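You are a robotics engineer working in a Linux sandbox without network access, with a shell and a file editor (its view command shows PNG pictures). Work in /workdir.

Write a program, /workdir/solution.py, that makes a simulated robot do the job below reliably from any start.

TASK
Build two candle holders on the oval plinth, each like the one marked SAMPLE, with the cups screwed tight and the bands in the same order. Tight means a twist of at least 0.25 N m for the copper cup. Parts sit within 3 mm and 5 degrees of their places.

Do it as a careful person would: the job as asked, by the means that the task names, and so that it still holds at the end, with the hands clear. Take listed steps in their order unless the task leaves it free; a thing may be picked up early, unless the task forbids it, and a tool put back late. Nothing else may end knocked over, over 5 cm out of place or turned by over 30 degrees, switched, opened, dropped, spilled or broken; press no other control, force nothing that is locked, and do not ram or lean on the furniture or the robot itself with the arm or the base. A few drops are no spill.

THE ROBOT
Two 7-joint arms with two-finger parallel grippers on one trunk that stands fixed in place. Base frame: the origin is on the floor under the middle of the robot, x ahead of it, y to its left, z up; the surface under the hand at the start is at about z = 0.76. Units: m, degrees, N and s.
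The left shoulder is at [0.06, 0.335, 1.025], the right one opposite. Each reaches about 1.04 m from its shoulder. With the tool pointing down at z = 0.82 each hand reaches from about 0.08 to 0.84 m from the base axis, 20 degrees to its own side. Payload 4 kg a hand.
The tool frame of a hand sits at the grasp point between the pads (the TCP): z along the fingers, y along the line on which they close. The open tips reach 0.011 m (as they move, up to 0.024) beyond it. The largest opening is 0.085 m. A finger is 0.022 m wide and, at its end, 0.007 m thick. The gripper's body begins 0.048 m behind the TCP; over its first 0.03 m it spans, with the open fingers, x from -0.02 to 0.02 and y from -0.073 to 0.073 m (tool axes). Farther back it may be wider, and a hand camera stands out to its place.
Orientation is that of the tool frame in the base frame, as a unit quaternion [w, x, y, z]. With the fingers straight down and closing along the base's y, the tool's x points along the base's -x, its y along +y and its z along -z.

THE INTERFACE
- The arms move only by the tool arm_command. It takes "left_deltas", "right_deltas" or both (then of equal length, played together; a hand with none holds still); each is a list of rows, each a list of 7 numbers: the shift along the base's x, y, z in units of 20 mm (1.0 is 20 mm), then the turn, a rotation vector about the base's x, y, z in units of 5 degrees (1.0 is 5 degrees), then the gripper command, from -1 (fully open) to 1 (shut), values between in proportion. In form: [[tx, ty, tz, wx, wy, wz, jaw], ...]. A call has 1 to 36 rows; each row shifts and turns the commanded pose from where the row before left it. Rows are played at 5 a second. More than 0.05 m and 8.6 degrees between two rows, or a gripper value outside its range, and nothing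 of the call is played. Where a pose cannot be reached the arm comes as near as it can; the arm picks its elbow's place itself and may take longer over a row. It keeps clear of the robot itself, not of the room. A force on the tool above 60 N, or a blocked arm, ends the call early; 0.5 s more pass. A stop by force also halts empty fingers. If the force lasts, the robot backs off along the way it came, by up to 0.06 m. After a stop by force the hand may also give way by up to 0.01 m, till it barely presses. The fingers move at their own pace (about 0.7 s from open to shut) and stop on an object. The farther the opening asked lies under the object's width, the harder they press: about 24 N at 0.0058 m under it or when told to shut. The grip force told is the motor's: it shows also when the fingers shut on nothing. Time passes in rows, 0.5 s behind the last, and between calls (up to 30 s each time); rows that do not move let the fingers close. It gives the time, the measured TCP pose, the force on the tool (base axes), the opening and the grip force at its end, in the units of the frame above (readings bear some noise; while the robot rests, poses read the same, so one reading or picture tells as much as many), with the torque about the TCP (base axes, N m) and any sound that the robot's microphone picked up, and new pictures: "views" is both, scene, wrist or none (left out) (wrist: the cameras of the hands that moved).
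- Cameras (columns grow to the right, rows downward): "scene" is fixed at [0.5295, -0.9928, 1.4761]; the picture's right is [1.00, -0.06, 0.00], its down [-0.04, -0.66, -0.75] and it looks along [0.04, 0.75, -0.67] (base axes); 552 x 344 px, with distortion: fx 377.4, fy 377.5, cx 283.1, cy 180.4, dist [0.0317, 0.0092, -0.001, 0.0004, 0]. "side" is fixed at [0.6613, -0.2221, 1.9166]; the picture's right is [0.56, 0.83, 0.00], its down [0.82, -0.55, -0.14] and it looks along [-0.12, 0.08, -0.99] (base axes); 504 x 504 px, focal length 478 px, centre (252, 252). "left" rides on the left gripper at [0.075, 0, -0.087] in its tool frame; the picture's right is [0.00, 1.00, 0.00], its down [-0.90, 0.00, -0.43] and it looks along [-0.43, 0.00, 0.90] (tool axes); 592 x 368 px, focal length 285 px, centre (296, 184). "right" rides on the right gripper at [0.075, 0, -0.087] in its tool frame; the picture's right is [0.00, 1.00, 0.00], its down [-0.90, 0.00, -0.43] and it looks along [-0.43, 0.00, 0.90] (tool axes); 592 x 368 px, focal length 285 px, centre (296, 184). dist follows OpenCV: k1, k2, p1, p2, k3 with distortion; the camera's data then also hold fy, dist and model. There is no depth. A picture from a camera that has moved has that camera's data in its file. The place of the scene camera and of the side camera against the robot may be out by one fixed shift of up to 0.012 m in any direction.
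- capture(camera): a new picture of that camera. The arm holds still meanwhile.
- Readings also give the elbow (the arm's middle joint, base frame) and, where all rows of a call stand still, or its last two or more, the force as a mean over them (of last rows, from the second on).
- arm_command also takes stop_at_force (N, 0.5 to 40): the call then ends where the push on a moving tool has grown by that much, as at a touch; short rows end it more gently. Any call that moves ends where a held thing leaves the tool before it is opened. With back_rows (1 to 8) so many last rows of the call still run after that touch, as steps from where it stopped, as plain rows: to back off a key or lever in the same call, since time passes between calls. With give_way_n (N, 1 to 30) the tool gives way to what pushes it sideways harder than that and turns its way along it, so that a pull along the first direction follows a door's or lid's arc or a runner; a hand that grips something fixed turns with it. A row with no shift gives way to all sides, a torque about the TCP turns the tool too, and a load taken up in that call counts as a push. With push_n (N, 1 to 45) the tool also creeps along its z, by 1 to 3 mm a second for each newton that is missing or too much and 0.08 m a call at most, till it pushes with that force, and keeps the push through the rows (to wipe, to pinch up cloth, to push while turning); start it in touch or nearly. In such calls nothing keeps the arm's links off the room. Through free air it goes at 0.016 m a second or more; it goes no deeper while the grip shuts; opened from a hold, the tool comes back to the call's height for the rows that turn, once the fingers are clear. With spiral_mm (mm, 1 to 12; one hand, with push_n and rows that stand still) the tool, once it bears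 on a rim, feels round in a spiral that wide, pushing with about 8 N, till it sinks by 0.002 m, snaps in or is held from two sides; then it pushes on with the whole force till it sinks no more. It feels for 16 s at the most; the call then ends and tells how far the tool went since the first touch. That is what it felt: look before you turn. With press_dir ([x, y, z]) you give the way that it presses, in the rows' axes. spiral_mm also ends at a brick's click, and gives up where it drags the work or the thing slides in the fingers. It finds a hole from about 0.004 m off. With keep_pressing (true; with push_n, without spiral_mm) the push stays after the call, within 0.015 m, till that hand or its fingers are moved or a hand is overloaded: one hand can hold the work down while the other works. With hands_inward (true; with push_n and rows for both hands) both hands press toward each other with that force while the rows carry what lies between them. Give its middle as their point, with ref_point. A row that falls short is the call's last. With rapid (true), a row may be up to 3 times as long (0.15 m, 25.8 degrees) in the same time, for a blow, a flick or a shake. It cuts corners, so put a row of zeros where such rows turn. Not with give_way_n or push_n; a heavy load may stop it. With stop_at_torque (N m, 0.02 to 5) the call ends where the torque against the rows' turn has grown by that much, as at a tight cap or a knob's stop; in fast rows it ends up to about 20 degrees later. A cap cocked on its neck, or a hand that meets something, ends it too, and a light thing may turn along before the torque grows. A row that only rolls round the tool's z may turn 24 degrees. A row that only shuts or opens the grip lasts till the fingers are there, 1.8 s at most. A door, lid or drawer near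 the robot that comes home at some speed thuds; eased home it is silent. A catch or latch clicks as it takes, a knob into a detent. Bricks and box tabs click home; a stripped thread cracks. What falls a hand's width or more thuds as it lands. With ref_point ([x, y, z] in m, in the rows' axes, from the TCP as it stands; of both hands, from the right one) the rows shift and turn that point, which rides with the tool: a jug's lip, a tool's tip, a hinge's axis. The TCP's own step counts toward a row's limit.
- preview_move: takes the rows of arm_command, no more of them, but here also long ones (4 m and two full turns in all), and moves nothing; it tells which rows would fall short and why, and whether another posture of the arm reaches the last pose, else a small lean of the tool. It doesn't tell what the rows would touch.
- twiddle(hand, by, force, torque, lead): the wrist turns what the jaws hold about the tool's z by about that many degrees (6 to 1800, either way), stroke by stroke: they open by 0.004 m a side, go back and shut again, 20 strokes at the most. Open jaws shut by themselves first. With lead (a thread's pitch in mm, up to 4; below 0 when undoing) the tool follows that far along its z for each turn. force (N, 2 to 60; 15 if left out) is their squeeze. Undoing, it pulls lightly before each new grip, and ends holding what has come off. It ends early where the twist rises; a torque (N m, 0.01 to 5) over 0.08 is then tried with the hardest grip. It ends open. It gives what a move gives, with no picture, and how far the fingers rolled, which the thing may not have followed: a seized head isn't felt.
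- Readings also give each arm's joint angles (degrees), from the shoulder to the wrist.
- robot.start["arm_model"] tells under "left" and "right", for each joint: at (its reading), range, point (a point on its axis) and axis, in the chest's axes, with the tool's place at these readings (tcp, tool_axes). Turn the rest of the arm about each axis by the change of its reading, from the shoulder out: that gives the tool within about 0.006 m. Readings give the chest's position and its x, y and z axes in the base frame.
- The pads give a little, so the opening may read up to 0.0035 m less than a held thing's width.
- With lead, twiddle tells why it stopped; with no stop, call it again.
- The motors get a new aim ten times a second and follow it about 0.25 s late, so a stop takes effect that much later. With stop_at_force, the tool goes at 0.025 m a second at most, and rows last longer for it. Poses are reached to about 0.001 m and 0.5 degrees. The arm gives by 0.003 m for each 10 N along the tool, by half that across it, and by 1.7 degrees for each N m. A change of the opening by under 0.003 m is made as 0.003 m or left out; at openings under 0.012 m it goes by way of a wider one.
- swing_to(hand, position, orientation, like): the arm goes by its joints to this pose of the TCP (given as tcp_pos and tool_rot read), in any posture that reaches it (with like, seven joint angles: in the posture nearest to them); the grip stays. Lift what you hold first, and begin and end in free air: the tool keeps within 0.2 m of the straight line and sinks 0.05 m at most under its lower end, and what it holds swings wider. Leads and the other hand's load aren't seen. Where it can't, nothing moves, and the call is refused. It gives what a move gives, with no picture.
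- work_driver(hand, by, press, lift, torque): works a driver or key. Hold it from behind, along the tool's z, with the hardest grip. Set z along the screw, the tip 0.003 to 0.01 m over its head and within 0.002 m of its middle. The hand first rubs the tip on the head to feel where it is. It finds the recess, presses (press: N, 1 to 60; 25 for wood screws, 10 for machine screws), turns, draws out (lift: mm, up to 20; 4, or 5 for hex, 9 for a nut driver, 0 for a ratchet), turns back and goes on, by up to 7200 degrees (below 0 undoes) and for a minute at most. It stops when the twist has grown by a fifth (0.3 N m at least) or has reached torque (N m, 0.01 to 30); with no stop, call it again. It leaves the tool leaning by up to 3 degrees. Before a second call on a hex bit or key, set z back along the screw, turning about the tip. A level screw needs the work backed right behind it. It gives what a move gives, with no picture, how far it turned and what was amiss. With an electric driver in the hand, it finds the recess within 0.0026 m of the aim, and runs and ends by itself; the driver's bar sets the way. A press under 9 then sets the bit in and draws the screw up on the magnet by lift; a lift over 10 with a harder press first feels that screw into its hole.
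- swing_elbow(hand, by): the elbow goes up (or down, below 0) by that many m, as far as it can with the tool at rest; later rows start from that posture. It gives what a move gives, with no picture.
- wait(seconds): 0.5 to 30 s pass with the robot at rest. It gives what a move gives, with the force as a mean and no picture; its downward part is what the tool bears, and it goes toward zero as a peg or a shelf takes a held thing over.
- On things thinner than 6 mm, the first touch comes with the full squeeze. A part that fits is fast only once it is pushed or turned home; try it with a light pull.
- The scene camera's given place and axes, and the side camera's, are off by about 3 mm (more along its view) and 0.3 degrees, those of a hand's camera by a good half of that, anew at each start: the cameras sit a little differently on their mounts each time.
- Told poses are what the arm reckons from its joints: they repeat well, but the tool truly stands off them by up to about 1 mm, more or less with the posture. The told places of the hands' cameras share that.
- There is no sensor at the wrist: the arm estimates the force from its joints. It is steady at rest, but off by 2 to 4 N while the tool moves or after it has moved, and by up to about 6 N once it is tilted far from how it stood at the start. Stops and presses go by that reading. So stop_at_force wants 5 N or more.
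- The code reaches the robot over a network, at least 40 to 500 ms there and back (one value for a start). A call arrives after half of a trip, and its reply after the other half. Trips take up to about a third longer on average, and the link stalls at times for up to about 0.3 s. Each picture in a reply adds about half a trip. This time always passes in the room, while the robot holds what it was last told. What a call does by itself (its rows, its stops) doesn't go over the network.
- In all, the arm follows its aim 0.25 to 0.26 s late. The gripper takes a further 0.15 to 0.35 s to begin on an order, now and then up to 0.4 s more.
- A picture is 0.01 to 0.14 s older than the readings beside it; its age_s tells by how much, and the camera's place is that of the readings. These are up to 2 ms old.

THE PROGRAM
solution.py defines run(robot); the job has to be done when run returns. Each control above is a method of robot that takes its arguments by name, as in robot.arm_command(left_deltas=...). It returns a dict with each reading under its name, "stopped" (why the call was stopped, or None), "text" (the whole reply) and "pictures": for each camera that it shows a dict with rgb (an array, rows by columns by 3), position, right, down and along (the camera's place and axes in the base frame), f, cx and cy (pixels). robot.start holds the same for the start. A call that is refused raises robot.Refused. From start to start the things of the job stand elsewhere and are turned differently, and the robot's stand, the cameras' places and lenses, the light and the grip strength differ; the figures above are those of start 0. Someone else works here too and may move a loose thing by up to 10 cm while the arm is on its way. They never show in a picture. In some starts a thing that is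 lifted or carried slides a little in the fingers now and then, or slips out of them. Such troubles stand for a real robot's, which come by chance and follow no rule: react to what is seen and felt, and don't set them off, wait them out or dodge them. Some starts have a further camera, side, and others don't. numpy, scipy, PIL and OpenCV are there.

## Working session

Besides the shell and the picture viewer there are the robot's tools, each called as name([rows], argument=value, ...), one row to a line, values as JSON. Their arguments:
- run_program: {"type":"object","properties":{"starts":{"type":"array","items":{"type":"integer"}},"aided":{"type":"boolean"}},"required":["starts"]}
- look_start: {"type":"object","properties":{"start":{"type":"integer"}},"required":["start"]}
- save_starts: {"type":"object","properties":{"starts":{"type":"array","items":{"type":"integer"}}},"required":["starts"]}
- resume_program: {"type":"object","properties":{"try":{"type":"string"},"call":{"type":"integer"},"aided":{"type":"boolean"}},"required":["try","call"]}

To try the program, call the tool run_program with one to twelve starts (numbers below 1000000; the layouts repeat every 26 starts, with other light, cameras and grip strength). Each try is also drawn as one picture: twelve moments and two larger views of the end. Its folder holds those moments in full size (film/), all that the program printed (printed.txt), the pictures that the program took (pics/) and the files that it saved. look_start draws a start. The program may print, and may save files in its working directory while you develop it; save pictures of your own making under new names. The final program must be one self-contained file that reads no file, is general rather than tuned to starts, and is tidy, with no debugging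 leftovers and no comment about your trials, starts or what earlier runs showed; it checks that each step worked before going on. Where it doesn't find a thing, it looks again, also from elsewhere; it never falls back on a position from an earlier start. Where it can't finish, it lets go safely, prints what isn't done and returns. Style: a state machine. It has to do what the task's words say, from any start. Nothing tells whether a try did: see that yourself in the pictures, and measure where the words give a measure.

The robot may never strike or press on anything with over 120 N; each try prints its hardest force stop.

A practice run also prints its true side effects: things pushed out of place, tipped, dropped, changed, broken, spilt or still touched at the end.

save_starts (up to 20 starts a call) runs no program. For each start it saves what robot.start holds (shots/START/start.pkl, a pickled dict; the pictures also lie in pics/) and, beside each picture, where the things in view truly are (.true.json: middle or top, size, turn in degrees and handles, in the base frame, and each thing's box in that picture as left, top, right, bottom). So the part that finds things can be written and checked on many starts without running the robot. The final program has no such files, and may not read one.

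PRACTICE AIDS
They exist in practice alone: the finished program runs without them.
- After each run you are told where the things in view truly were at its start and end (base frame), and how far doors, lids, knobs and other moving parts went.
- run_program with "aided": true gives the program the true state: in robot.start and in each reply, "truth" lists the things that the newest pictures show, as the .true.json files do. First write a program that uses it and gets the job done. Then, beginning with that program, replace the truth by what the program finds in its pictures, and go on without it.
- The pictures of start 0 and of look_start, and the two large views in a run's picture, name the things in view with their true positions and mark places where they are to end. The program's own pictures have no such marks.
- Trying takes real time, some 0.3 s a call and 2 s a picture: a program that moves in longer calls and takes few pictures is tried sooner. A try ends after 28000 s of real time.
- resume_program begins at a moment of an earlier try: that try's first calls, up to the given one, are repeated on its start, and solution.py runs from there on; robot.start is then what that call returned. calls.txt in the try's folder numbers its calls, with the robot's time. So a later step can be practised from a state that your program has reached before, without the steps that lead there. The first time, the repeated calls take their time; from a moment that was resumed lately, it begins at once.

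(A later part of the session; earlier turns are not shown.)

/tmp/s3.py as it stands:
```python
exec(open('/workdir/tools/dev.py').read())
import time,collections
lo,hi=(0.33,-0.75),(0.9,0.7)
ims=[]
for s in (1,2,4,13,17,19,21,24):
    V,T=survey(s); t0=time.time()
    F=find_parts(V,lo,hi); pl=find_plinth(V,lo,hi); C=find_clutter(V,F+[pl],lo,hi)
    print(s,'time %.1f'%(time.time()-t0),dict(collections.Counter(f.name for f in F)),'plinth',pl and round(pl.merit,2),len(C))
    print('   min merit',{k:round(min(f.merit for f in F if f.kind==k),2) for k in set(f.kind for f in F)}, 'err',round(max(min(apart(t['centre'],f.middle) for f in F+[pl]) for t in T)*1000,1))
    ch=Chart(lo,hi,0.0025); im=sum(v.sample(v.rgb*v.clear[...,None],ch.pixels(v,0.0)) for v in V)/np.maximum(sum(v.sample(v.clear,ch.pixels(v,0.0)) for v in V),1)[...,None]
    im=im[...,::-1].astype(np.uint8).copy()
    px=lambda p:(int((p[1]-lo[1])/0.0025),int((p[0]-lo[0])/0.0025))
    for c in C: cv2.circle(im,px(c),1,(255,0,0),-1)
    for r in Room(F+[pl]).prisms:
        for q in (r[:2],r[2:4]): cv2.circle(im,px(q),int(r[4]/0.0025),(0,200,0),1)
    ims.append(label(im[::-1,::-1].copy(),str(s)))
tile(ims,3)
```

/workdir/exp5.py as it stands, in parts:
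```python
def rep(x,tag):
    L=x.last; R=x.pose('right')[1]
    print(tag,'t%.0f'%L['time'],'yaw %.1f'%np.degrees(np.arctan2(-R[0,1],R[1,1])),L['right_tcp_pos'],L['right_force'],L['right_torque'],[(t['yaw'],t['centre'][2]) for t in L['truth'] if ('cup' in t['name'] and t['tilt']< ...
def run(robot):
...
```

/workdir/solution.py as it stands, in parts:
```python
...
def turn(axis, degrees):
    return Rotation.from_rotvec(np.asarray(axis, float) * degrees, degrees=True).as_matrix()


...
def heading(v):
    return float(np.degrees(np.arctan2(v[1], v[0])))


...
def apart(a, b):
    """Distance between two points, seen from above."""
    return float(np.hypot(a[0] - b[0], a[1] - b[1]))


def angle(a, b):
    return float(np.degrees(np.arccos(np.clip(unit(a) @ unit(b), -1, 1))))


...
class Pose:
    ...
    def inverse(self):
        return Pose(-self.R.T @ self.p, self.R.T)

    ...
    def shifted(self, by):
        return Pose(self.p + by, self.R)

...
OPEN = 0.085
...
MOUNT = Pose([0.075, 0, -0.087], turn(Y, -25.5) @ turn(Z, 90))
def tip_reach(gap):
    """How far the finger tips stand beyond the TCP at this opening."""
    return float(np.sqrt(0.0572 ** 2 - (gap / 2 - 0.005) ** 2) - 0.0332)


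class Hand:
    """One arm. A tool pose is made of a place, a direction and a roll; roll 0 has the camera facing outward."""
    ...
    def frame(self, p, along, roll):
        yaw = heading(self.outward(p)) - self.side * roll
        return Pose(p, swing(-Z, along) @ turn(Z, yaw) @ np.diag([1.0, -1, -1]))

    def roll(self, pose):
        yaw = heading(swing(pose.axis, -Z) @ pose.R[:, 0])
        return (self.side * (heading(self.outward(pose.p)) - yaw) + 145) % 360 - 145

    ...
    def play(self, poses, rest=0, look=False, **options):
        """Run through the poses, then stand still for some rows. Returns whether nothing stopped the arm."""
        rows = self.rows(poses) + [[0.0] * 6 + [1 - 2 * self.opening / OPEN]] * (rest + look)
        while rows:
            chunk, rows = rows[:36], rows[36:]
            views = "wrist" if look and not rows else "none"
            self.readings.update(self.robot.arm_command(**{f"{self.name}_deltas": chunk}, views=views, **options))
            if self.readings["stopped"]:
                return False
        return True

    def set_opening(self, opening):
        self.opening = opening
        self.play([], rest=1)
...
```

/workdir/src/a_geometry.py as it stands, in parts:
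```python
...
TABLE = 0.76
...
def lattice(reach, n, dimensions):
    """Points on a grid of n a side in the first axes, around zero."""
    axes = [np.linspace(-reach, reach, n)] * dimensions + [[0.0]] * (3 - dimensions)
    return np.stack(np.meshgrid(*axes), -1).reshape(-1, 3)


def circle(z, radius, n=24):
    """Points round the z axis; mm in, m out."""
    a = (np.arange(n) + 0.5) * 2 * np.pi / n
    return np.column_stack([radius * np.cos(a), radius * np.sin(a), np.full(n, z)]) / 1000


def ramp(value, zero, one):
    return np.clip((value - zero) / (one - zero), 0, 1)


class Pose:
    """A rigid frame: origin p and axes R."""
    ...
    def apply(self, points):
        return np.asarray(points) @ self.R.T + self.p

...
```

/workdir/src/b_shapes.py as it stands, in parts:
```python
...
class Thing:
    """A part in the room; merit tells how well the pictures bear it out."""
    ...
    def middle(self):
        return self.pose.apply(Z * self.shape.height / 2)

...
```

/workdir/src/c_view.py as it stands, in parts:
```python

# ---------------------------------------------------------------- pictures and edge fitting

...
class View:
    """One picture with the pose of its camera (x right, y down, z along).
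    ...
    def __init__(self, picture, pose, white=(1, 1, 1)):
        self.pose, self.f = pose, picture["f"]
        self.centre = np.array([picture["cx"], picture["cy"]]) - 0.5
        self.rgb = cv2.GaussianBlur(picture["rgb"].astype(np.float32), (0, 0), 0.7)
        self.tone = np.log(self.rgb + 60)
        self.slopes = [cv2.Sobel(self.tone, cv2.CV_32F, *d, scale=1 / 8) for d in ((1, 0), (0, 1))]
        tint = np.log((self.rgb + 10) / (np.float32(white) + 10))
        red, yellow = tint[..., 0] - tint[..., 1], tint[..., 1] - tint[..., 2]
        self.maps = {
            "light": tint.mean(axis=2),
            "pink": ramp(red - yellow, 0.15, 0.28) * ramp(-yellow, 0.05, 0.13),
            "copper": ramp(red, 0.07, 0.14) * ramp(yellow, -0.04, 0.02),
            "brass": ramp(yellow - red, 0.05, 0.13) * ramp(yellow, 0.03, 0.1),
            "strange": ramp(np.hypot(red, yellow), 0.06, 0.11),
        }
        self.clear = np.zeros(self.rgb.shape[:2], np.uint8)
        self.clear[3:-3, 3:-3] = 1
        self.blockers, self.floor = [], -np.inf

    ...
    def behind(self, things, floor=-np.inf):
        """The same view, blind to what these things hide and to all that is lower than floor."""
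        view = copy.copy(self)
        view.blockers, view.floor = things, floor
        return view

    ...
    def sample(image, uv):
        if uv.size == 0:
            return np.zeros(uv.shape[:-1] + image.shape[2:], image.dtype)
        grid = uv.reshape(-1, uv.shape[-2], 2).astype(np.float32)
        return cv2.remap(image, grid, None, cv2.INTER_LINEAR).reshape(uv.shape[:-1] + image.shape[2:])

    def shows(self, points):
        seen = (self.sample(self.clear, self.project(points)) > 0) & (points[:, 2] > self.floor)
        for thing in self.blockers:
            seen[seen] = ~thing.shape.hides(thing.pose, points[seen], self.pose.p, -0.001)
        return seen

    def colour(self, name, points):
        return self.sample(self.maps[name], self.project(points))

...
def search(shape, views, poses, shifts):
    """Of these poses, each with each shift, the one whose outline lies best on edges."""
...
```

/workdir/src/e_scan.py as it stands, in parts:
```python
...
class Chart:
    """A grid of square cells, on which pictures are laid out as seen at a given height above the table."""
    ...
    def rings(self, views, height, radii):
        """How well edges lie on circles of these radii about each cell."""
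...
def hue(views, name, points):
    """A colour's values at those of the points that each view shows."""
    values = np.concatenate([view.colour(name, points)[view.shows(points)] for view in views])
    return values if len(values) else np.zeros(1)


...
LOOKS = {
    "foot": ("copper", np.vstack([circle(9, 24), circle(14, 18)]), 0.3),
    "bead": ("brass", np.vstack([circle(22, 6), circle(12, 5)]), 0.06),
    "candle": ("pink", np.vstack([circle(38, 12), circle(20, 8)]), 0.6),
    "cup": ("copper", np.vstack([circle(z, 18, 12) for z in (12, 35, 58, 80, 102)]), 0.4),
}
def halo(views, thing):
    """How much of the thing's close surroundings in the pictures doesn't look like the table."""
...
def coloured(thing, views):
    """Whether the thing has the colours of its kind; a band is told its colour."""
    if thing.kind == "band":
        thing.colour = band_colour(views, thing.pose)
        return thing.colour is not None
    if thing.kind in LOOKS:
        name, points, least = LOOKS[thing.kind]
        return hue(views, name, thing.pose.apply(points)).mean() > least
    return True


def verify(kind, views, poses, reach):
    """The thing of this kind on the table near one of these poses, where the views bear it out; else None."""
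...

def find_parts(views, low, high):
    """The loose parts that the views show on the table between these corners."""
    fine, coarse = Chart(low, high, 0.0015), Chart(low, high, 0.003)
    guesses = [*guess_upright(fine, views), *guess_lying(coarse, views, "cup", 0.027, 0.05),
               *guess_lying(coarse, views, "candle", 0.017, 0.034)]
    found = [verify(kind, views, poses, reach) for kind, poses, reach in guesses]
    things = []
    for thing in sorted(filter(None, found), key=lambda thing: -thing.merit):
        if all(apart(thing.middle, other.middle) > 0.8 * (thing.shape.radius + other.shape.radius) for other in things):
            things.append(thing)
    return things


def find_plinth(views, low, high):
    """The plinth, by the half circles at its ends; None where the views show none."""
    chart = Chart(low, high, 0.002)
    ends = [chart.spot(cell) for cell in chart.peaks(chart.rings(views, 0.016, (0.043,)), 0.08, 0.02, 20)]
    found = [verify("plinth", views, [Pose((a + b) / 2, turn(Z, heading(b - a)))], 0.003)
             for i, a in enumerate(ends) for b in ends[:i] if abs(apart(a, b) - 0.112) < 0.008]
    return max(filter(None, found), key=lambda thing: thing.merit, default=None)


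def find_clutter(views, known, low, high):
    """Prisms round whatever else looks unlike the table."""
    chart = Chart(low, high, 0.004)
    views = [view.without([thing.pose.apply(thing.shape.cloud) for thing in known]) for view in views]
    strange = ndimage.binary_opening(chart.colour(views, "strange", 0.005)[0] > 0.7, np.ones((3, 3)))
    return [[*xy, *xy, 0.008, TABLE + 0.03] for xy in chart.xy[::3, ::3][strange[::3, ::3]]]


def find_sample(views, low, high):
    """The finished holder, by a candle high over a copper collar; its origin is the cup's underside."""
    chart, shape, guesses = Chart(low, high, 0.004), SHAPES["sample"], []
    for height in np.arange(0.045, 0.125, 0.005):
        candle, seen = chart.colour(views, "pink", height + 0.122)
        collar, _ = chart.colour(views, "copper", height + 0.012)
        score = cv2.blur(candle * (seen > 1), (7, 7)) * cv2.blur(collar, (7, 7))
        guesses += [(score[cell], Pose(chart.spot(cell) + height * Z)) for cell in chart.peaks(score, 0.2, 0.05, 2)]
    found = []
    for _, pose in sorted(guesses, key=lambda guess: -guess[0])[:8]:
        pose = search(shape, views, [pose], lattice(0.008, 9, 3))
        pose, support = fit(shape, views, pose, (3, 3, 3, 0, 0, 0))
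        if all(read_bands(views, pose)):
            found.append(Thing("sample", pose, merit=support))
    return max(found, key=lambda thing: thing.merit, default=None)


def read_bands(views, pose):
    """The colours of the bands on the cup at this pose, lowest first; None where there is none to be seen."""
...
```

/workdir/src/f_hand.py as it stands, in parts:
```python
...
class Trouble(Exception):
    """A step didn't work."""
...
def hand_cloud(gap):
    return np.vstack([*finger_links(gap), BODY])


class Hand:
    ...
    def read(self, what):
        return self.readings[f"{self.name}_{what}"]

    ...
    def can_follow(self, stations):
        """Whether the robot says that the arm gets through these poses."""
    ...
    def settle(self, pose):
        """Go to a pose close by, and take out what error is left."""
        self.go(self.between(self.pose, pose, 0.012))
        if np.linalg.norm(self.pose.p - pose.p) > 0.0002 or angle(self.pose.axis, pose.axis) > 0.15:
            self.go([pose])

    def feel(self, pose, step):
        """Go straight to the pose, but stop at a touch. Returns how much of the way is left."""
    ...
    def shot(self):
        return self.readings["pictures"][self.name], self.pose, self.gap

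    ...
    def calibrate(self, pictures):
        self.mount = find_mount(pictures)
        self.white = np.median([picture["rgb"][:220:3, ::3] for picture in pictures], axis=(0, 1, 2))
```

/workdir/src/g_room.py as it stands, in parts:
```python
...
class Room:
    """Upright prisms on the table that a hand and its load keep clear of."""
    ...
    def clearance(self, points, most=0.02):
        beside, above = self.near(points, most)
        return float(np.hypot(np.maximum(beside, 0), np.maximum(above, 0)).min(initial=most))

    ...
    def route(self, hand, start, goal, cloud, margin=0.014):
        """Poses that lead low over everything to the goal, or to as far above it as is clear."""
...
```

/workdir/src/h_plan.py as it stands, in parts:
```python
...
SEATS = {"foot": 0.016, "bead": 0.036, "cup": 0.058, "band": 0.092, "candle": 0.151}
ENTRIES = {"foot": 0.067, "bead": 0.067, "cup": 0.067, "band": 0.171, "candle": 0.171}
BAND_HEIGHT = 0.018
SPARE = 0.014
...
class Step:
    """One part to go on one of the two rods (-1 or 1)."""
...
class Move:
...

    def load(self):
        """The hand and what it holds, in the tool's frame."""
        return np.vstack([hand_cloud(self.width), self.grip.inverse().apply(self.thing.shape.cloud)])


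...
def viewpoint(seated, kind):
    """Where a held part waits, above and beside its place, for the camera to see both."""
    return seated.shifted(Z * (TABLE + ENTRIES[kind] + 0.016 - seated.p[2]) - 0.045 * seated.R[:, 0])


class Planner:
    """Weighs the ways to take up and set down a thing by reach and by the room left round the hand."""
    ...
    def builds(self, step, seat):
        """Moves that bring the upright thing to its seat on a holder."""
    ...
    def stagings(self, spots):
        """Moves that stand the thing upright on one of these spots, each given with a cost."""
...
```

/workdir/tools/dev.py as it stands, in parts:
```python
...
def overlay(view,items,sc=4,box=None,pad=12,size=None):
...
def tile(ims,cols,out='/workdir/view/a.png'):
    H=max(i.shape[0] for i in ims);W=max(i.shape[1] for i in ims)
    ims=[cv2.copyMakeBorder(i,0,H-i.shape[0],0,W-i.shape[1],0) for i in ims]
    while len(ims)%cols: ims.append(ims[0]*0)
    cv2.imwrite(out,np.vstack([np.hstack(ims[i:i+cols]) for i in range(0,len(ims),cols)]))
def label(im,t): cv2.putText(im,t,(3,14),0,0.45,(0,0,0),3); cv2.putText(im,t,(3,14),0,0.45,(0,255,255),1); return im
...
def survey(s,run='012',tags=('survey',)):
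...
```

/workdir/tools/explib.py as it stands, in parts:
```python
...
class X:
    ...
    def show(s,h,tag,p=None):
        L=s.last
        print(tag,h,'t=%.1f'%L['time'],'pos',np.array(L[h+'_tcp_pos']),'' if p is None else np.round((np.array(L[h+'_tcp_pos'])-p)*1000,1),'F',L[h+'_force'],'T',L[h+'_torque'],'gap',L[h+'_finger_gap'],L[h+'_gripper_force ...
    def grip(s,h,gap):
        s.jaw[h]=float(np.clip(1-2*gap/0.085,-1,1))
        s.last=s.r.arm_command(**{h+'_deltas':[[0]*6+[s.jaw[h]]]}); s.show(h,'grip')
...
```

View /workdir/view/a.png

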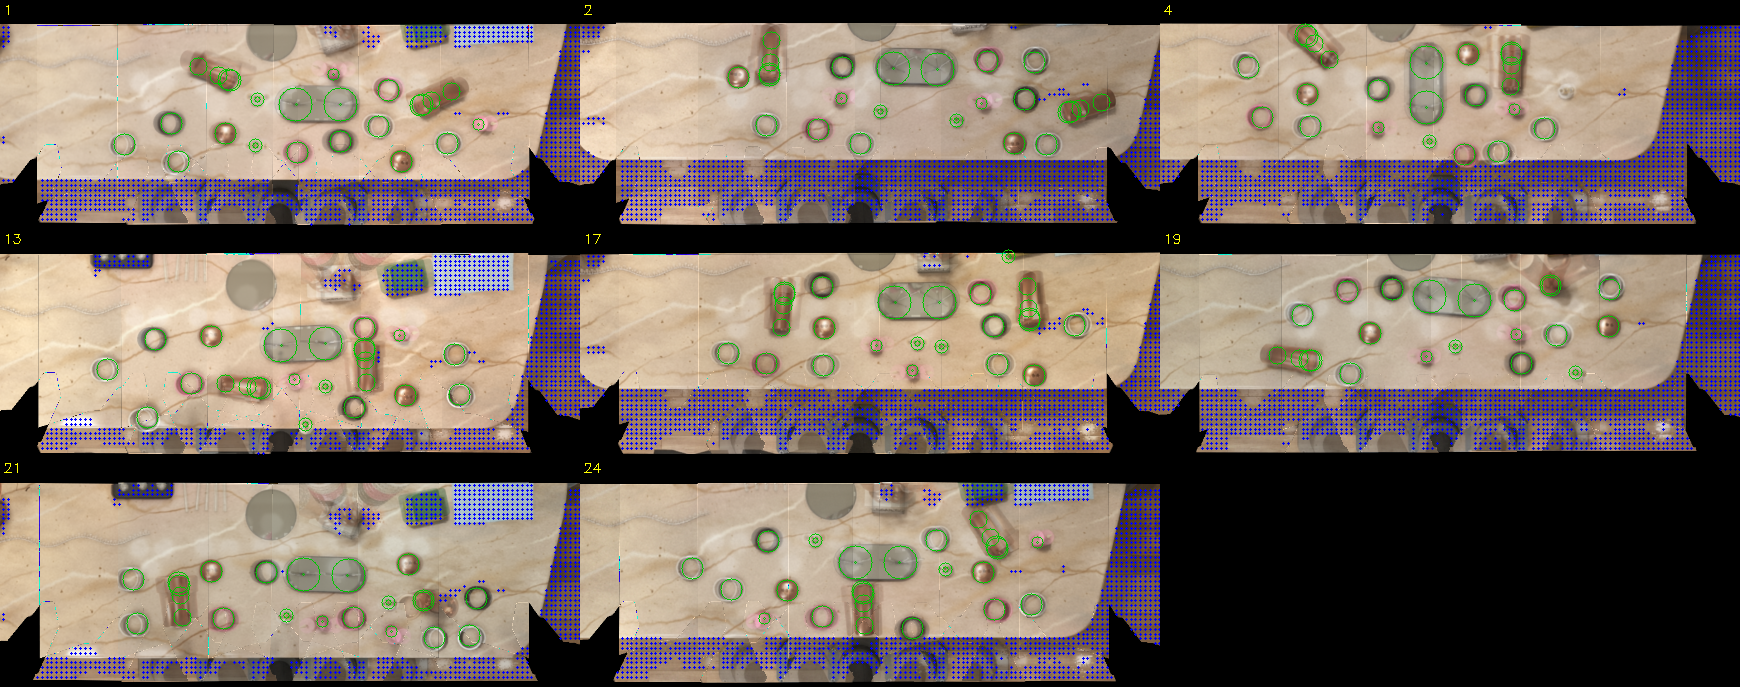

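```bash
cd /workdir && cat > /tmp/s4.py <<'E'
exec(open('/workdir/tools/dev.py').read())
ims=[]
for s in (1,2,4,13,17,19,21,24):
    V,T=survey(s)
    L=[t['centre'] for t in T if 'bead' in t['name']]+({17:[[0.84,-0.375]]}.get(s,[]))
    for c in L:
        p=Pose([c[0],c[1],0.76]); sh=SHAPES['bead']
        W=[v for v in V if v.shows(p.apply(sh.cloud)).mean()>0.3]
        p=search(sh,W,[p],lattice(0.005,11,2)); p,sup=fit(sh,W,p,(3,3,.5,0,0,0)); th=Thing('bead',p)
        ch=Chart(p.p[:2]-0.03,p.p[:2]+0.03,0.0015); r=ch.rings(V,0.022,(0.0075,0.0045))
        L_=lambda P:hue(W,'light',p.apply(P)).mean()
        print(s,len(W),'sup %.2f halo %.2f brass %.2f ring %.2f | hole %.2f face %.2f crystal %.2f out %.2f'%(sup,halo(W,th),hue(W,'brass',p.apply(LOOKS['bead'][1])).mean(),r[17:24,17:24].max(),L_(circle(22,2)),L_(circle(22,6)),L_(circle(12,14)),L_(circle(0,26))))
        if s in (4,13,17):
            for v in W: ims.append(label(overlay(v,[(sh,p)],size=170,pad=12),str(s)))
tile(ims,10)
E
python3 /tmp/s4.py
```

```text
1 4 sup 0.56 halo 0.00 brass 0.66 ring 0.48 | hole -0.60 face -0.14 crystal -0.00 out 0.03
1 4 sup 0.58 halo 0.11 brass 0.45 ring 0.55 | hole -0.57 face -0.02 crystal 0.01 out 0.06
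2 3 sup 0.62 halo 0.01 brass 0.51 ring 0.60 | hole -0.73 face 0.02 crystal 0.06 out 0.04
2 3 sup 0.69 halo 0.01 brass 0.83 ring 0.57 | hole -0.85 face -0.03 crystal 0.05 out 0.02
4 4 sup 0.58 halo 0.00 brass 0.66 ring 0.52 | hole -0.54 face -0.10 crystal 0.06 out 0.05
4 3 sup 0.57 halo 0.50 brass 0.45 ring 0.50 | hole -0.40 face -0.06 crystal 0.09 out 0.04
13 3 sup 0.71 halo 0.33 brass 0.30 ring 0.56 | hole -0.63 face -0.07 crystal 0.01 out -0.15
13 4 sup 0.53 halo 0.03 brass 0.65 ring 0.56 | hole -0.68 face -0.15 crystal 0.01 out -0.01
17 3 sup 0.66 halo 0.01 brass 0.52 ring 0.54 | hole -0.79 face 0.07 crystal 0.07 out 0.04
17 4 sup 0.61 halo 0.11 brass 0.55 ring 0.59 | hole -0.70 face 0.00 crystal 0.06 out 0.06
17 1 sup 0.00 halo 0.01 brass 1.00 ring 0.08 | hole 0.00 face 0.00 crystal -0.55 out -0.08
19 3 sup 0.57 halo 0.00 brass 0.83 ring 0.52 | hole -0.52 face 0.10 crystal 0.12 out 0.07
19 3 sup 0.55 halo 0.00 brass 0.70 ring 0.57 | hole -0.54 face -0.17 crystal 0.06 out 0.03
21 3 sup 0.57 halo 0.00 brass 0.78 ring 0.55 | hole -0.68 face -0.15 crystal 0.03 out 0.01
21 3 sup 0.64 halo 0.01 brass 0.72 ring 0.54 | hole -0.70 face -0.13 crystal 0.05 out 0.02
24 4 sup 0.67 halo 0.18 brass 0.35 ring 0.60 | hole -0.62 face 0.02 crystal 0.04 out 0.05
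24 3 sup 0.70 halo 0.00 brass 0.50 ring 0.59 | hole -0.75 face 0.10 crystal 0.09 out 0.06
```

View /workdir/view/a.png

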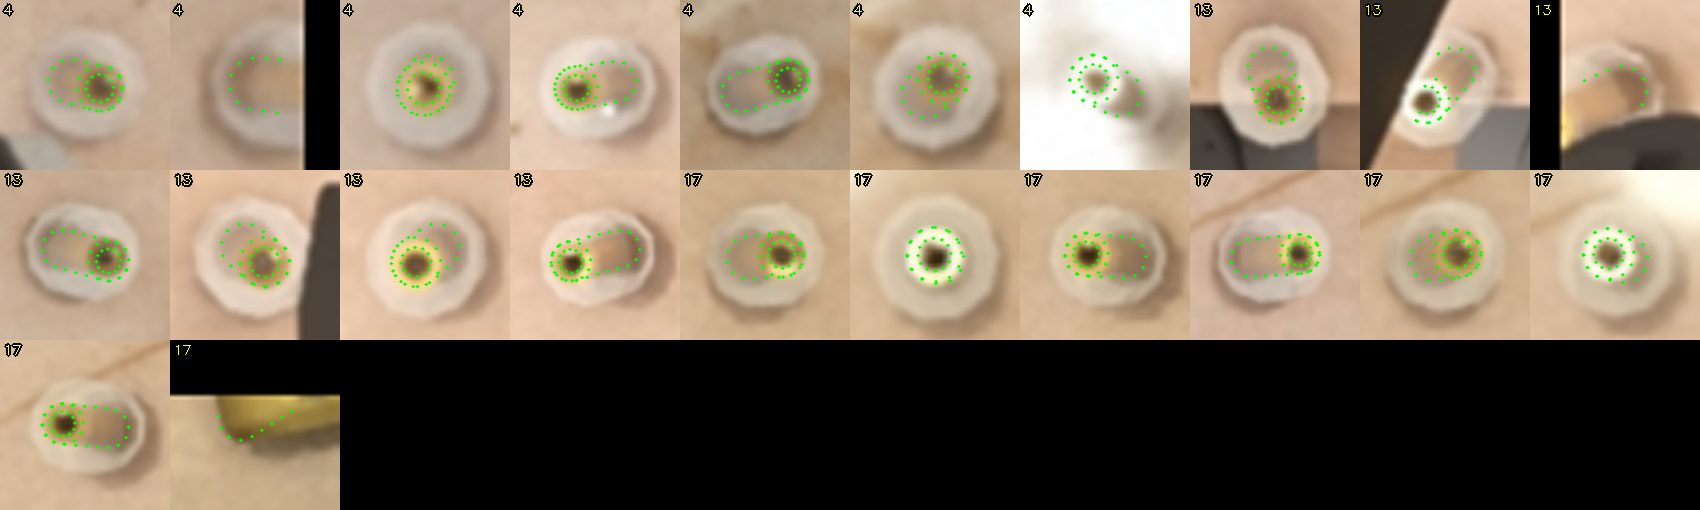

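```bash
cd /workdir && python3 - <<'E'
s=open('src/c_view.py').read()
s=s.replace('''        self.maps = {
            "light": tint.mean(axis=2),''','''        light = tint.mean(axis=2)
        self.maps = {
            "light": light,''')
s=s.replace('''            "strange": ramp(np.hypot(red, yellow), 0.06, 0.11),
''','''            "strange": ramp(np.hypot(red, yellow), 0.07, 0.12) * ramp(light, 0.15, 0.05),
            "dark": ramp(light, -0.15, -0.25),
''')
open('src/c_view.py','w').write(s)
s=open('src/e_scan.py').read()
s=s.replace('''    if thing.kind in LOOKS:
        name, points, least = LOOKS[thing.kind]
''','''    if thing.kind == "bead":
        face, hole = (hue(views, "light", thing.pose.apply(circle(22, radius))).mean() for radius in (6, 2))
        if face - hole < 0.1:
            return False
    if thing.kind in LOOKS:
        name, points, least = LOOKS[thing.kind]
''')
s=s.replace('''    strange = ndimage.binary_opening(chart.colour(views, "strange", 0.005)[0] > 0.7, np.ones((3, 3)))
''','''    strange = np.maximum(*(chart.colour(views, name, 0.005)[0] for name in ("strange", "dark"))) > 0.7
    strange = ndimage.binary_opening(strange, np.ones((5, 5)))
''')
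open('src/e_scan.py','w').write(s)
E
cat > src/i_job.py <<'E'


# ---------------------------------------------------------------- the job

AREA = (0.33, -0.75), (0.92, 0.7)
# Rounds of places to look down from: height of the camera, and its x, y for each hand.
ROUNDS = [
    (1.15, {"left": [(0.59, 0.2), (0.59, 0.42)], "right": [(0.59, 0.0), (0.59, -0.22), (0.59, -0.45)]}),
    (1.12, {"left": [(0.5, 0.08), (0.68, 0.1), (0.68, 0.33), (0.5, 0.35)],
            "right": [(0.5, -0.12), (0.68, -0.1), (0.68, -0.33), (0.66, -0.55), (0.5, -0.55), (0.5, -0.33)]}),
]
TIGHT = 0.36
MOST_TROUBLES = 14


class Job:
    """The state machine: each state is a method that does its work, checks it, and returns the next state."""

    def __init__(self, robot):
        readings = dict(robot.start)
        self.hands = [Hand(robot, name, readings) for name in ("left", "right")]
        self.plinth = self.sample = self.step = self.move = self.ground = None
        self.parts, self.clutter, self.todo, self.built = [], [], [], []
        self.holding, self.tight = False, set()
        self.misses = self.troubles = 0

    def run(self):
        state = self.survey
        while state:
            try:
                state = state()
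            except (Trouble, self.hands[0].robot.Refused) as trouble:
                print(f"{state.__name__}: {trouble}")
                self.troubles += 1
                state = None if state == self.stop else self.recover if self.troubles < MOST_TROUBLES else self.stop
        self.report()

    def report(self):
        if not self.sample:
            print("Not done: the plinth and the sample were not both found.")
        for step in self.todo:
            print(f"Not done: {step.name} on holder {1 if step.rod < 0 else 2}.")
        if self.sample and not self.todo:
            print("Both holders are built.")

    # ---- what is known of the room

    def stacked(self):
        return [step.thing(self.plinth) for step in self.built]

    def everything(self, but=None):
        return [thing for thing in (*self.parts, *self.stacked(), self.plinth, self.sample) if thing and thing is not but]

    def loose(self, things):
        """Those of the things that are no part of the holders or the sample."""
        fixed = Room([thing for thing in (self.plinth, self.sample) if thing])
        return [thing for thing in things if fixed.clearance(np.array([[*thing.middle[:2], TABLE]])) > 0.01]

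    # ---- ways of moving

    def travel(self, hand, goal, look=False, margin=0.014):
        cloud = self.move.load() if self.holding and hand is self.move.hand else hand_cloud(hand.opening)
        hand.go(Room(self.everything(), self.clutter).route(hand, hand.pose, goal, cloud, margin), look)

    def aim(self, hand, eye, outward=0):
        """Put the hand's camera at eye, looking down or so many degrees ahead, and take a picture."""
        R = turn(Y, -25.5 - outward) @ np.diag([1.0, -1, -1])
        self.travel(hand, Pose(np.array(eye) - R @ MOUNT.p, R), look=True)
        return hand.shot()

    def park(self, hand):
        rest = hand.frame(np.array([0.45, 0.5 * hand.side, 1.06]), -Z, 0)
        if np.linalg.norm(hand.pose.p - rest.p) > 0.02:
            self.travel(hand, rest)

    def take_turn(self, hand):
        for other in self.hands:
            if other is not hand:
                self.park(other)

    def let_go(self):
        self.move.hand.set_opening(self.move.width + SPARE)
        self.holding = False

    def check_hold(self):
        if abs(self.move.hand.gap - self.move.width) > 0.005:
            self.holding = False
            raise Trouble(f"the {self.move.thing.name} is not in the fingers")

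    # ---- states: looking round

    def survey(self):
        height, stations = ROUNDS[self.misses % len(ROUNDS)]
        down, ahead = [], []
        for hand in self.hands:
            if hand.mount:
                self.take_turn(hand)
            hand.set_opening(OPEN)
            shots, raised = [], []
            for x, y in stations[hand.name]:
                shots.append(self.aim(hand, (x, y, height)))
                if not self.sample and -0.3 < y < 0.3:
                    raised.append(self.aim(hand, (x, y, height), 30))
            if not hand.mount:
                hand.calibrate([picture for picture, _, _ in shots])
                self.park(hand)
            down += [hand.view(shot) for shot in shots]
            ahead += [hand.view(shot) for shot in raised]
        self.plinth = self.find_plinth_again(down)
        self.sample = self.sample or find_sample(ahead, (0.55, -0.6), (1.1, 0.6))
        down = [view.behind(self.stacked()) for view in down]
        self.parts = self.loose(find_parts(down, *AREA))
        self.clutter = find_clutter(down, self.everything(), *AREA)
        if not self.plinth or not self.sample:
            return self.look_again("the plinth or the sample")
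        return self.choose if self.ground is not None else self.study_sample

    def find_plinth_again(self, views):
        """The plinth, with its rods named as before."""
        plinth = find_plinth(views, *AREA) or self.plinth
        if self.plinth and plinth.pose.R[:, 0] @ self.plinth.pose.R[:, 0] < 0:
            plinth.pose = plinth.pose * Pose(R=turn(Z, 180))
        return plinth

    def look_again(self, what):
        self.misses += 1
        if self.misses > 3:
            print(f"Can't find {what}.")
            return self.stop
        return self.survey

    def study_sample(self):
        hand = min(self.hands, key=lambda hand: apart(hand.shoulder, self.sample.pose.p))
        self.take_turn(hand)
        eye = self.sample.pose.p + (-0.2 - 0.03 * self.misses, 0.04 * self.misses, 0.22)
        order = read_bands([hand.view(self.aim(hand, eye, 45))], self.sample.pose)
        print("The sample's bands, from below:", order)
        if not all(order):
            self.sample = None
            return self.look_again("the sample's bands")
        rods = sorted((-1, 1), key=lambda rod: -self.plinth.pose.apply(X * rod)[0])
        self.todo = [Step(rod, kind) for kind in ("foot", "bead") for rod in rods]
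        for rod in rods:
            self.todo += [Step(rod, "cup"), *(Step(rod, "band", colour, k) for k, colour in enumerate(order))]
        self.todo += [Step(rod, "candle") for rod in rods]
        self.ground = cv2.convexHull(np.float32([thing.middle[:2] for thing in (*self.parts, self.plinth)]))
        return self.choose

    # ---- states: choosing what to do

    def choose(self):
        if not self.todo:
            return self.inspect
        self.step = self.todo[0]
        seat = self.step.pose(self.plinth).p
        wanted = sum(step.name == self.step.name for step in self.todo)
        parts = sorted((part for part in self.parts if part.name == self.step.name), key=lambda part: -part.merit)[:wanted]
        if not parts:
            return self.look_again(f"a {self.step.name}")
        side = 1 if seat[1] > self.plinth.pose.p[1] else -1
        moves = []
        for rank, part in enumerate(sorted(parts, key=lambda part: (not part.upright, -side * part.middle[1]))):
            planner = Planner(self.hands, part, self.everything(but=part), self.clutter)
            options = list(planner.builds(self.step, seat)) if part.upright else []
            if min((move.cost for move in options), default=np.inf) > 4:
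                options += planner.stagings(self.free_spots(part, seat))
            moves += [(move.cost + 1.5 * rank, move) for move in options]
            if min(moves, key=lambda entry: entry[0], default=(np.inf,))[0] < 1.5 * (rank + 1) + 4 * (not part.upright):
                break
        for _, self.move in sorted(moves, key=lambda entry: entry[0])[:12]:
            if self.move.hand.can_follow(self.move.stations(self.step.kind)):
                return self.pick
        raise Trouble(f"no way to take a {self.step.name}")

    def free_spots(self, part, seat):
        """A few bare places to stand a part on, on its way to the seat, each with a cost."""
        room = Room(self.everything(but=part), self.clutter)
        spots = []
        for spot in lattice(0.45, 61, 2) + (*seat[:2], TABLE):
            if cv2.pointPolygonTest(self.ground, (float(spot[0]), float(spot[1])), False) > 0:
                spare = room.clearance(spot[None], 0.08) - part.shape.radius
                if spare > 0.012:
                    far = 4 * max(apart(spot, seat) - 0.2, 0) + 6 * max(spot[0] - 0.6, 0)
                    spots.append((spot, 2 * part.upright + far + ramp(spare, 0.04, 0.012)))
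        best = []
        for spot, cost in sorted(spots, key=lambda entry: entry[1]):
            fresh = not part.upright or apart(spot, part.pose.p) > 0.08
            if fresh and len(best) < 6 and all(apart(spot, other) > 0.07 for other, _ in best):
                best.append((spot, cost))
        return best

    # ---- states: moving a part

    def pick(self):
        move, hand, thing = self.move, self.move.hand, self.move.thing
        self.take_turn(hand)
        hand.opening = move.width + SPARE
        self.travel(hand, (move.start * move.grip).shifted(0.05 * Z), look=True, margin=0.02)
        view = hand.view()
        self.parts.remove(thing)
        seen = verify(thing.kind, [view], [move.start], 0.01)
        around = self.loose(find_parts([view.behind(self.stacked())], thing.middle[:2] - 0.13, thing.middle[:2] + 0.13))
        known = [*self.parts, seen] if seen else self.parts
        new = [part for part in around if part.merit > 0.55 and all(apart(part.middle, old.middle) > 0.02 for old in known)]
        self.parts += new
        if not seen or seen.name != thing.name:
            print(f"The {thing.name} is not where it was.")
            self.parts += [seen] if seen else []
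            return self.choose if any(part.name == thing.name for part in new) else self.look_again(f"the {thing.name}")
        move.start = Pose(seen.pose.p, seen.pose.R if not thing.upright else move.start.R)
        tool = move.start * move.grip
        self.parts.append(seen)
        if Room(new).clearance(tool.apply(hand_cloud(hand.opening))) < 0.003:
            return self.choose
        hand.settle(tool.shifted(Z * (hand.pose.p[2] - tool.p[2])))
        if hand.feel(tool, 0.005) > 0.003:
            raise Trouble(f"the fingers met something beside the {thing.name}")
        hand.set_opening(0)
        self.check_hold()
        self.parts.remove(seen)
        self.holding = True
        move.grip = move.start.inverse() * hand.pose
        return self.line_up if move.end.p[2] > TABLE + 0.01 else self.set_down

    def see_hold(self, view):
        """Find how the part now sits in the fingers."""
        move, hand = self.move, self.move.hand
        self.check_hold()
        shape, pose = move.thing.shape, hand.pose * move.grip.inverse()
        pinch = hand.pose.apply(Z * (tip_reach(move.width) - 0.011))
        slid = search(shape, [view], [pose.turned(turn(pose.R[:, 1], tilt), pinch) for tilt in range(-24, 25, 3)],
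                      lattice(0.012, 25, 2)[:, [0, 2, 1]] @ pose.R.T)
        stayed, support = fit(shape, [view], pose, (0.5, 0.3, 0.4, 0.2, 0.3, 0))
        slid, rival = fit(shape, [view], slid, (2, 0.3, 2, 0.5, 3, 0))
        pose = slid if rival > support + 0.06 else stayed
        if max(support, rival) < 0.35:
            raise Trouble(f"the {move.thing.name} can't be made out in the fingers")
        move.grip = pose.inverse() * hand.pose
        return Thing(move.thing.kind, pose)

    def set_down(self):
        move, hand = self.move, self.move.hand
        self.travel(hand, (move.end * move.grip).shifted(0.015 * Z), look=True)
        self.see_hold(hand.view())
        tool = move.end * move.grip
        hand.settle(tool.shifted(Z * (hand.pose.p[2] - tool.p[2])))
        left = hand.feel(tool.shifted(-0.003 * Z), 0.002)
        self.check_hold()
        if left > 0.009:
            raise Trouble(f"something is in the way of the {move.thing.name}")
        self.let_go()
        self.parts.append(Thing(move.thing.kind, Pose(move.end.p), move.thing.colour, 1.0))
        return self.choose

    def see_seat(self, view, held):
        """Find the plinth or the cup's mouth in the view, and return the place of the step's seat."""
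        seat = self.step.pose(self.plinth).p
        if self.step.kind in ("band", "candle"):
            shape, pose = SHAPES["cup"], Pose([*seat[:2], TABLE + SEATS["cup"]])
            top = max((step.seat + BAND_HEIGHT for step in self.built if step.rod == self.step.rod and step.colour), default=0)
            views = [view.behind([held], TABLE + max(top + 0.002, 0.1))]
            pose, support = fit(shape, views, search(shape, views, [pose], lattice(0.012, 25, 2)), (2, 2, 0.5, 0, 0, 0))
            seat = np.array([*pose.p[:2], seat[2]])
        else:
            shape, views = SHAPES["plinth"], [view.behind([held, *self.stacked()])]
            poses = [self.plinth.pose * Pose(R=turn(Z, yaw)) for yaw in np.arange(-6, 6.1, 1.5)]
            pose, support = fit(shape, views, search(shape, views, poses, lattice(0.01, 21, 2)), (2, 2, 0.5, 0, 0, 1))
            if support > 0.45:
                self.plinth.pose = pose
            seat = self.step.pose(self.plinth).p
        if support < 0.45:
            raise Trouble("the holder is not where it was")
        return seat

    def line_up(self):
        move, hand = self.move, self.move.hand
        self.travel(hand, viewpoint(move.end, self.step.kind) * move.grip, look=True)
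        view = hand.view()
        move.end = Pose(self.see_seat(view, self.see_hold(view)), move.end.R)
        return self.put_on

    def put_on(self):
        move, hand, step = self.move, self.move.hand, self.step
        seated = move.end * move.grip
        entry = seated.shifted(Z * (ENTRIES[step.kind] - step.seat))
        depth = 0.0055 if step.kind == "cup" else 0.008
        hand.go([entry.shifted(Z * (hand.pose.p[2] - entry.p[2]))])
        for miss in [np.zeros(3), *circle(0, 1.2, 6)]:
            hand.settle(entry.shifted(miss + 0.003 * Z))
            left = hand.feel(entry.shifted(miss - depth * Z), 0.001)
            self.check_hold()
            if left < 0.002:
                break
            hand.go([hand.pose.shifted(0.005 * Z)])
        else:
            raise Trouble(f"the {step.name} doesn't go on")
        if step.kind == "cup":
            return self.screw
        stack = Room([self.plinth, *self.stacked()])
        while stack.clearance(seated.apply(hand_cloud(move.width))) < 0.001 and seated.p[2] < hand.pose.p[2]:
            seated = seated.shifted(0.001 * Z)
        hand.feel(seated.shifted(miss / 2 + 0.0005 * Z), 0.003)
        self.let_go()
        return self.check

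    def twist(self, axis, degrees, push, **options):
        """Turn the held cup clockwise while pressing it down, and let go. Returns the turn made and the last twist."""
        hand = self.move.hand
        start = hand.pose
        n = int(np.ceil(degrees / (8 if options else 2)))
        free = hand.play([start.turned(turn(Z, -degrees * k / n), axis) for k in range(1, n + 1)],
                         push_n=push, press_dir=[0, 0, -1], **options)
        self.check_hold()
        torque = hand.read("torque")[2]
        self.let_go()
        made = (heading(start.R[:, 1]) - heading(hand.pose.R[:, 1]) + 20) % 360 - 20
        return made, torque - hand.read("torque")[2], free

    def screw(self):
        move, hand = self.move, self.move.hand
        home = hand.pose
        axis = (home * move.grip.inverse()).p
        first, last = move.sweep
        at, turned, stiff = 0.0, 0.0, False
        while turned < 2400:
            if stiff:
                made, torque, _ = self.twist(axis, 12, 16)
                stiff = torque > 0.12
            else:
                made, torque, free = self.twist(axis, at - last, 12, stop_at_torque=0.3)
                stiff = not free or torque > 0.12
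            at, turned = at - made, turned + made
            if torque > TIGHT:
                self.tight.add(self.step.rod)
                return self.check
            goal = first if not stiff or at - last < 15 else at
            sunk = home.shifted(-Z * min(turned / 360, 4) * 0.001)
            hand.go([sunk.turned(turn(Z, a), axis) for a in np.linspace(at, goal, int(abs(goal - at) / 8) + 2)[1:]])
            at = goal
            hand.set_opening(0)
            self.holding = True
        raise Trouble("the cup doesn't get tight")

    def check(self):
        hand, step = self.move.hand, self.step
        self.built.append(self.todo.pop(0))
        self.travel(hand, hand.pose.shifted(0.03 * Z), look=True)
        self.misses = 0
        return self.choose

    def inspect(self):
        return self.stop

    # ---- states: trouble and the end

    def recover(self):
        raise NotImplementedError

    def stop(self):
        for hand in self.hands:
            self.park(hand)
        return None


def run(robot):
    Job(robot).run()
E
python3 - <<'E'
s=open('/workdir/src/h_plan.py').read()
s=s.replace('''    def load(self):''','''    def stations(self, kind):
        """The tool poses that try the arm hardest."""
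        start, end = self.start * self.grip, self.end * self.grip
        rise = max(TABLE + ENTRIES[kind] + 0.03 - self.end.p[2], 0.05) if self.end.p[2] > TABLE + 0.01 else 0.05
        swept = [end.turned(turn(Z, yaw), self.end.p) for yaw in self.sweep or ()]
        return [start.shifted(0.06 * Z), start, end.shifted(rise * Z), end, *swept]

    def load(self):''')
open('/workdir/src/h_plan.py','w').write(s)
E
cat > tools/devlog.py <<'E'


# ================= DEV ONLY =================
import pickle as _pk, time as _time
np.set_printoptions(precision=4,suppress=True,linewidth=200)
_LOG=[]; _CTX={'state':'','call':0,'job':None}
def _p(*a):
    with open('trace.txt','a') as f: print(*a,file=f)
class _Robot:
    def __init__(s,r): s._r=r; s.start=r.start; s.Refused=r.Refused
    def __getattr__(s,n):
        f=getattr(s._r,n)
        def g(**k):
            _CTX['call']+=1; rep=f(**k)
            h='left' if 'left_deltas' in k else 'right'
            if n=='arm_command':
                rows=k[h+'_deltas']; o={a:b for a,b in k.items() if 'deltas' not in a and b!='none'}
                _p('   #%d t=%.0f %s n=%d'%(_CTX['call'],rep['time'],h[0],len(rows)),o or '','p',rep[h+'_tcp_pos'],'F',rep[h+'_force'],'T',rep[h+'_torque'],'gap',rep[h+'_finger_gap'],'q',[round(q) for q in rep[h+'_joint angles']],(rep['stopped'] or '')[:90],[ (a,str(b)[:150]) for a,b in rep.items() if 'sound' in a or 'reach' in a or 'heard' in a] or '')
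                for P in rep.get('pictures',{}).values(): P['call']=_CTX['call']
                if rep.get('truth') and rep.get('pictures'): _LOG.append(dict(what='truth',call=_CTX['call'],truth=rep['truth']))
            else: _p('   #%d'%_CTX['call'],n,rep['text'][:200])
            return rep
        return g
_vi=View.__init__
def _vinit(s,picture,pose,white=(1,1,1)):
    _vi(s,picture,pose,white); s.call=picture.get('call'); s.white=white
View.__init__=_vinit
_hv=Hand.view
def _hview(s,shot=None):
    v=_hv(s,shot); pic,tool,gap=shot or s.shot()
    _LOG.append(dict(what='view',call=v.call,hand=s.name,state=_CTX['state'],cam=(v.pose.p,v.pose.R),tool=(tool.p,tool.R),gap=gap,white=s.white,f=pic['f'],cx=pic['cx'],cy=pic['cy'])); return v
Hand.view=_hview
_fit=fit
def fit(shape,views,pose,slack,*a,**k):
    r=_fit(shape,views,pose,slack,*a,**k)
    import sys
    fr=sys._getframe(1); who=fr.f_code.co_name; 
    if who=='verify': who=fr.f_back.f_code.co_name
    if who not in ('<listcomp>','find_parts','find_plinth','find_sample'):
        kind=[n for n,v in SHAPES.items() if v is shape][0]
        _LOG.append(dict(what='fit',who=who,kind=kind,calls=[v.call for v in views],start=(pose.p,pose.R),pose=(r[0].p,r[0].R),support=r[1],slack=slack,floor=views[0].floor,blockers=[(t.kind,t.pose.p,t.pose.R) for t in views[0].blockers]))
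        _p('   fit',who,kind,'p',r[0].p,'moved',np.round((r[0].p-pose.p)*1000,1),'tilt %.1f'%angle(r[0].axis,Z),'sup %.2f'%r[1])
    return r
def _wrap(name):
    f=getattr(Job,name)
    def g(self):
        _CTX['state']=name; t0=_time.process_time()
        _p('==',name,(self.step.name,self.step.rod) if self.step else '')
        try: r=f(self)
        except Exception as e: _p('!!',name,repr(e)); raise
        finally: _pk.dump(_LOG,open('log.pkl','wb'))
        if name=='survey': _p('  parts',[(t.name,np.round(t.middle[:2],3).tolist(),round(t.merit,2),'' if t.upright else 'L') for t in self.parts],'plinth',self.plinth and (self.plinth.pose.p,round(heading(self.plinth.pose.R[:,0]),1),round(self.plinth.merit,2)),'sample',self.sample and (self.sample.pose.p,round(self.sample.merit,2)))
        if name=='choose' and r==self.pick:
            m=self.move; _p('  move',m.hand.name,m.thing.name,m.start.p,'->',m.end.p,'tilt %.0f'%(angle(m.grip.axis,-Z)*np.sign(m.grip.axis[0]+1e-6)),'rolls %.0f %.0f'%(m.hand.roll(m.start*m.grip),m.hand.roll(m.end*m.grip)),'cost %.2f'%m.cost,m.sweep,'cpu %.1f'%(_time.process_time()-t0))
        if STOP_AFTER and len(self.built)>=STOP_AFTER and name=='check': return self.stop
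        return r
    g.__name__=name; setattr(Job,name,g)
for _n in STATES: 
    if hasattr(Job,_n): _wrap(_n)
def run(robot):
    Job(_Robot(robot)).run()
E
cat > tools/build.py <<'E'
import sys,glob
s=''.join(open(f).read() for f in sorted(glob.glob('/workdir/src/[a-z]_*.py')))
if len(sys.argv)>1:
    stop=int(sys.argv[2]) if len(sys.argv)>2 else 0
    s+='\nSTOP_AFTER=%d\nSTATES="survey study_sample choose pick set_down line_up put_on screw check inspect recover put_back reseat stop".split()\n'%stop+open('/workdir/tools/devlog.py').read()
open('/workdir/solution.py','w').write(s); compile(s,'solution.py','exec'); print(len(s.splitlines()),'lines')
E
python3 tools/build.py dev 4 && python3 /tmp/s3.py | grep -v merit
```

```text
1374 lines
1 time 3.7 {'candle': 2, 'silver band': 4, 'foot': 2, 'pink band': 2, 'cup': 2, 'black band': 2, 'bead': 2} plinth 0.66 1172
2 time 4.6 {'candle': 2, 'foot': 2, 'silver band': 4, 'pink band': 2, 'black band': 2, 'bead': 2, 'cup': 2} plinth 0.84 1320
4 time 4.5 {'candle': 2, 'foot': 2, 'silver band': 4, 'pink band': 2, 'cup': 2, 'black band': 2, 'bead': 2} plinth 0.72 1564
13 time 3.7 {'candle': 2, 'foot': 2, 'silver band': 4, 'pink band': 2, 'bead': 2, 'black band': 2, 'cup': 2} plinth 0.72 885
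17 time 4.0 {'candle': 2, 'pink band': 2, 'foot': 2, 'silver band': 4, 'cup': 2, 'black band': 2, 'bead': 2} plinth 0.8 1327
19 time 3.8 {'candle': 2, 'foot': 2, 'silver band': 4, 'pink band': 2, 'cup': 2, 'black band': 2, 'bead': 2} plinth 0.74 1477
21 time 4.0 {'candle': 2, 'foot': 2, 'pink band': 2, 'silver band': 4, 'black band': 2, 'cup': 2, 'bead': 2} plinth 0.79 813
24 time 4.6 {'candle': 2, 'foot': 2, 'silver band': 4, 'pink band': 2, 'cup': 2, 'bead': 2, 'black band': 2} plinth 0.75 1143
```

```bash
cd /workdir && wc -l src/*.py tools/devlog.py
```

```text
   85 src/a_geometry.py
  115 src/b_shapes.py
  139 src/c_view.py
   31 src/d_calibrate.py
  215 src/e_scan.py
  166 src/f_hand.py
   50 src/g_room.py
  143 src/h_plan.py
  366 src/i_job.py
   61 tools/devlog.py
 1371 total
```

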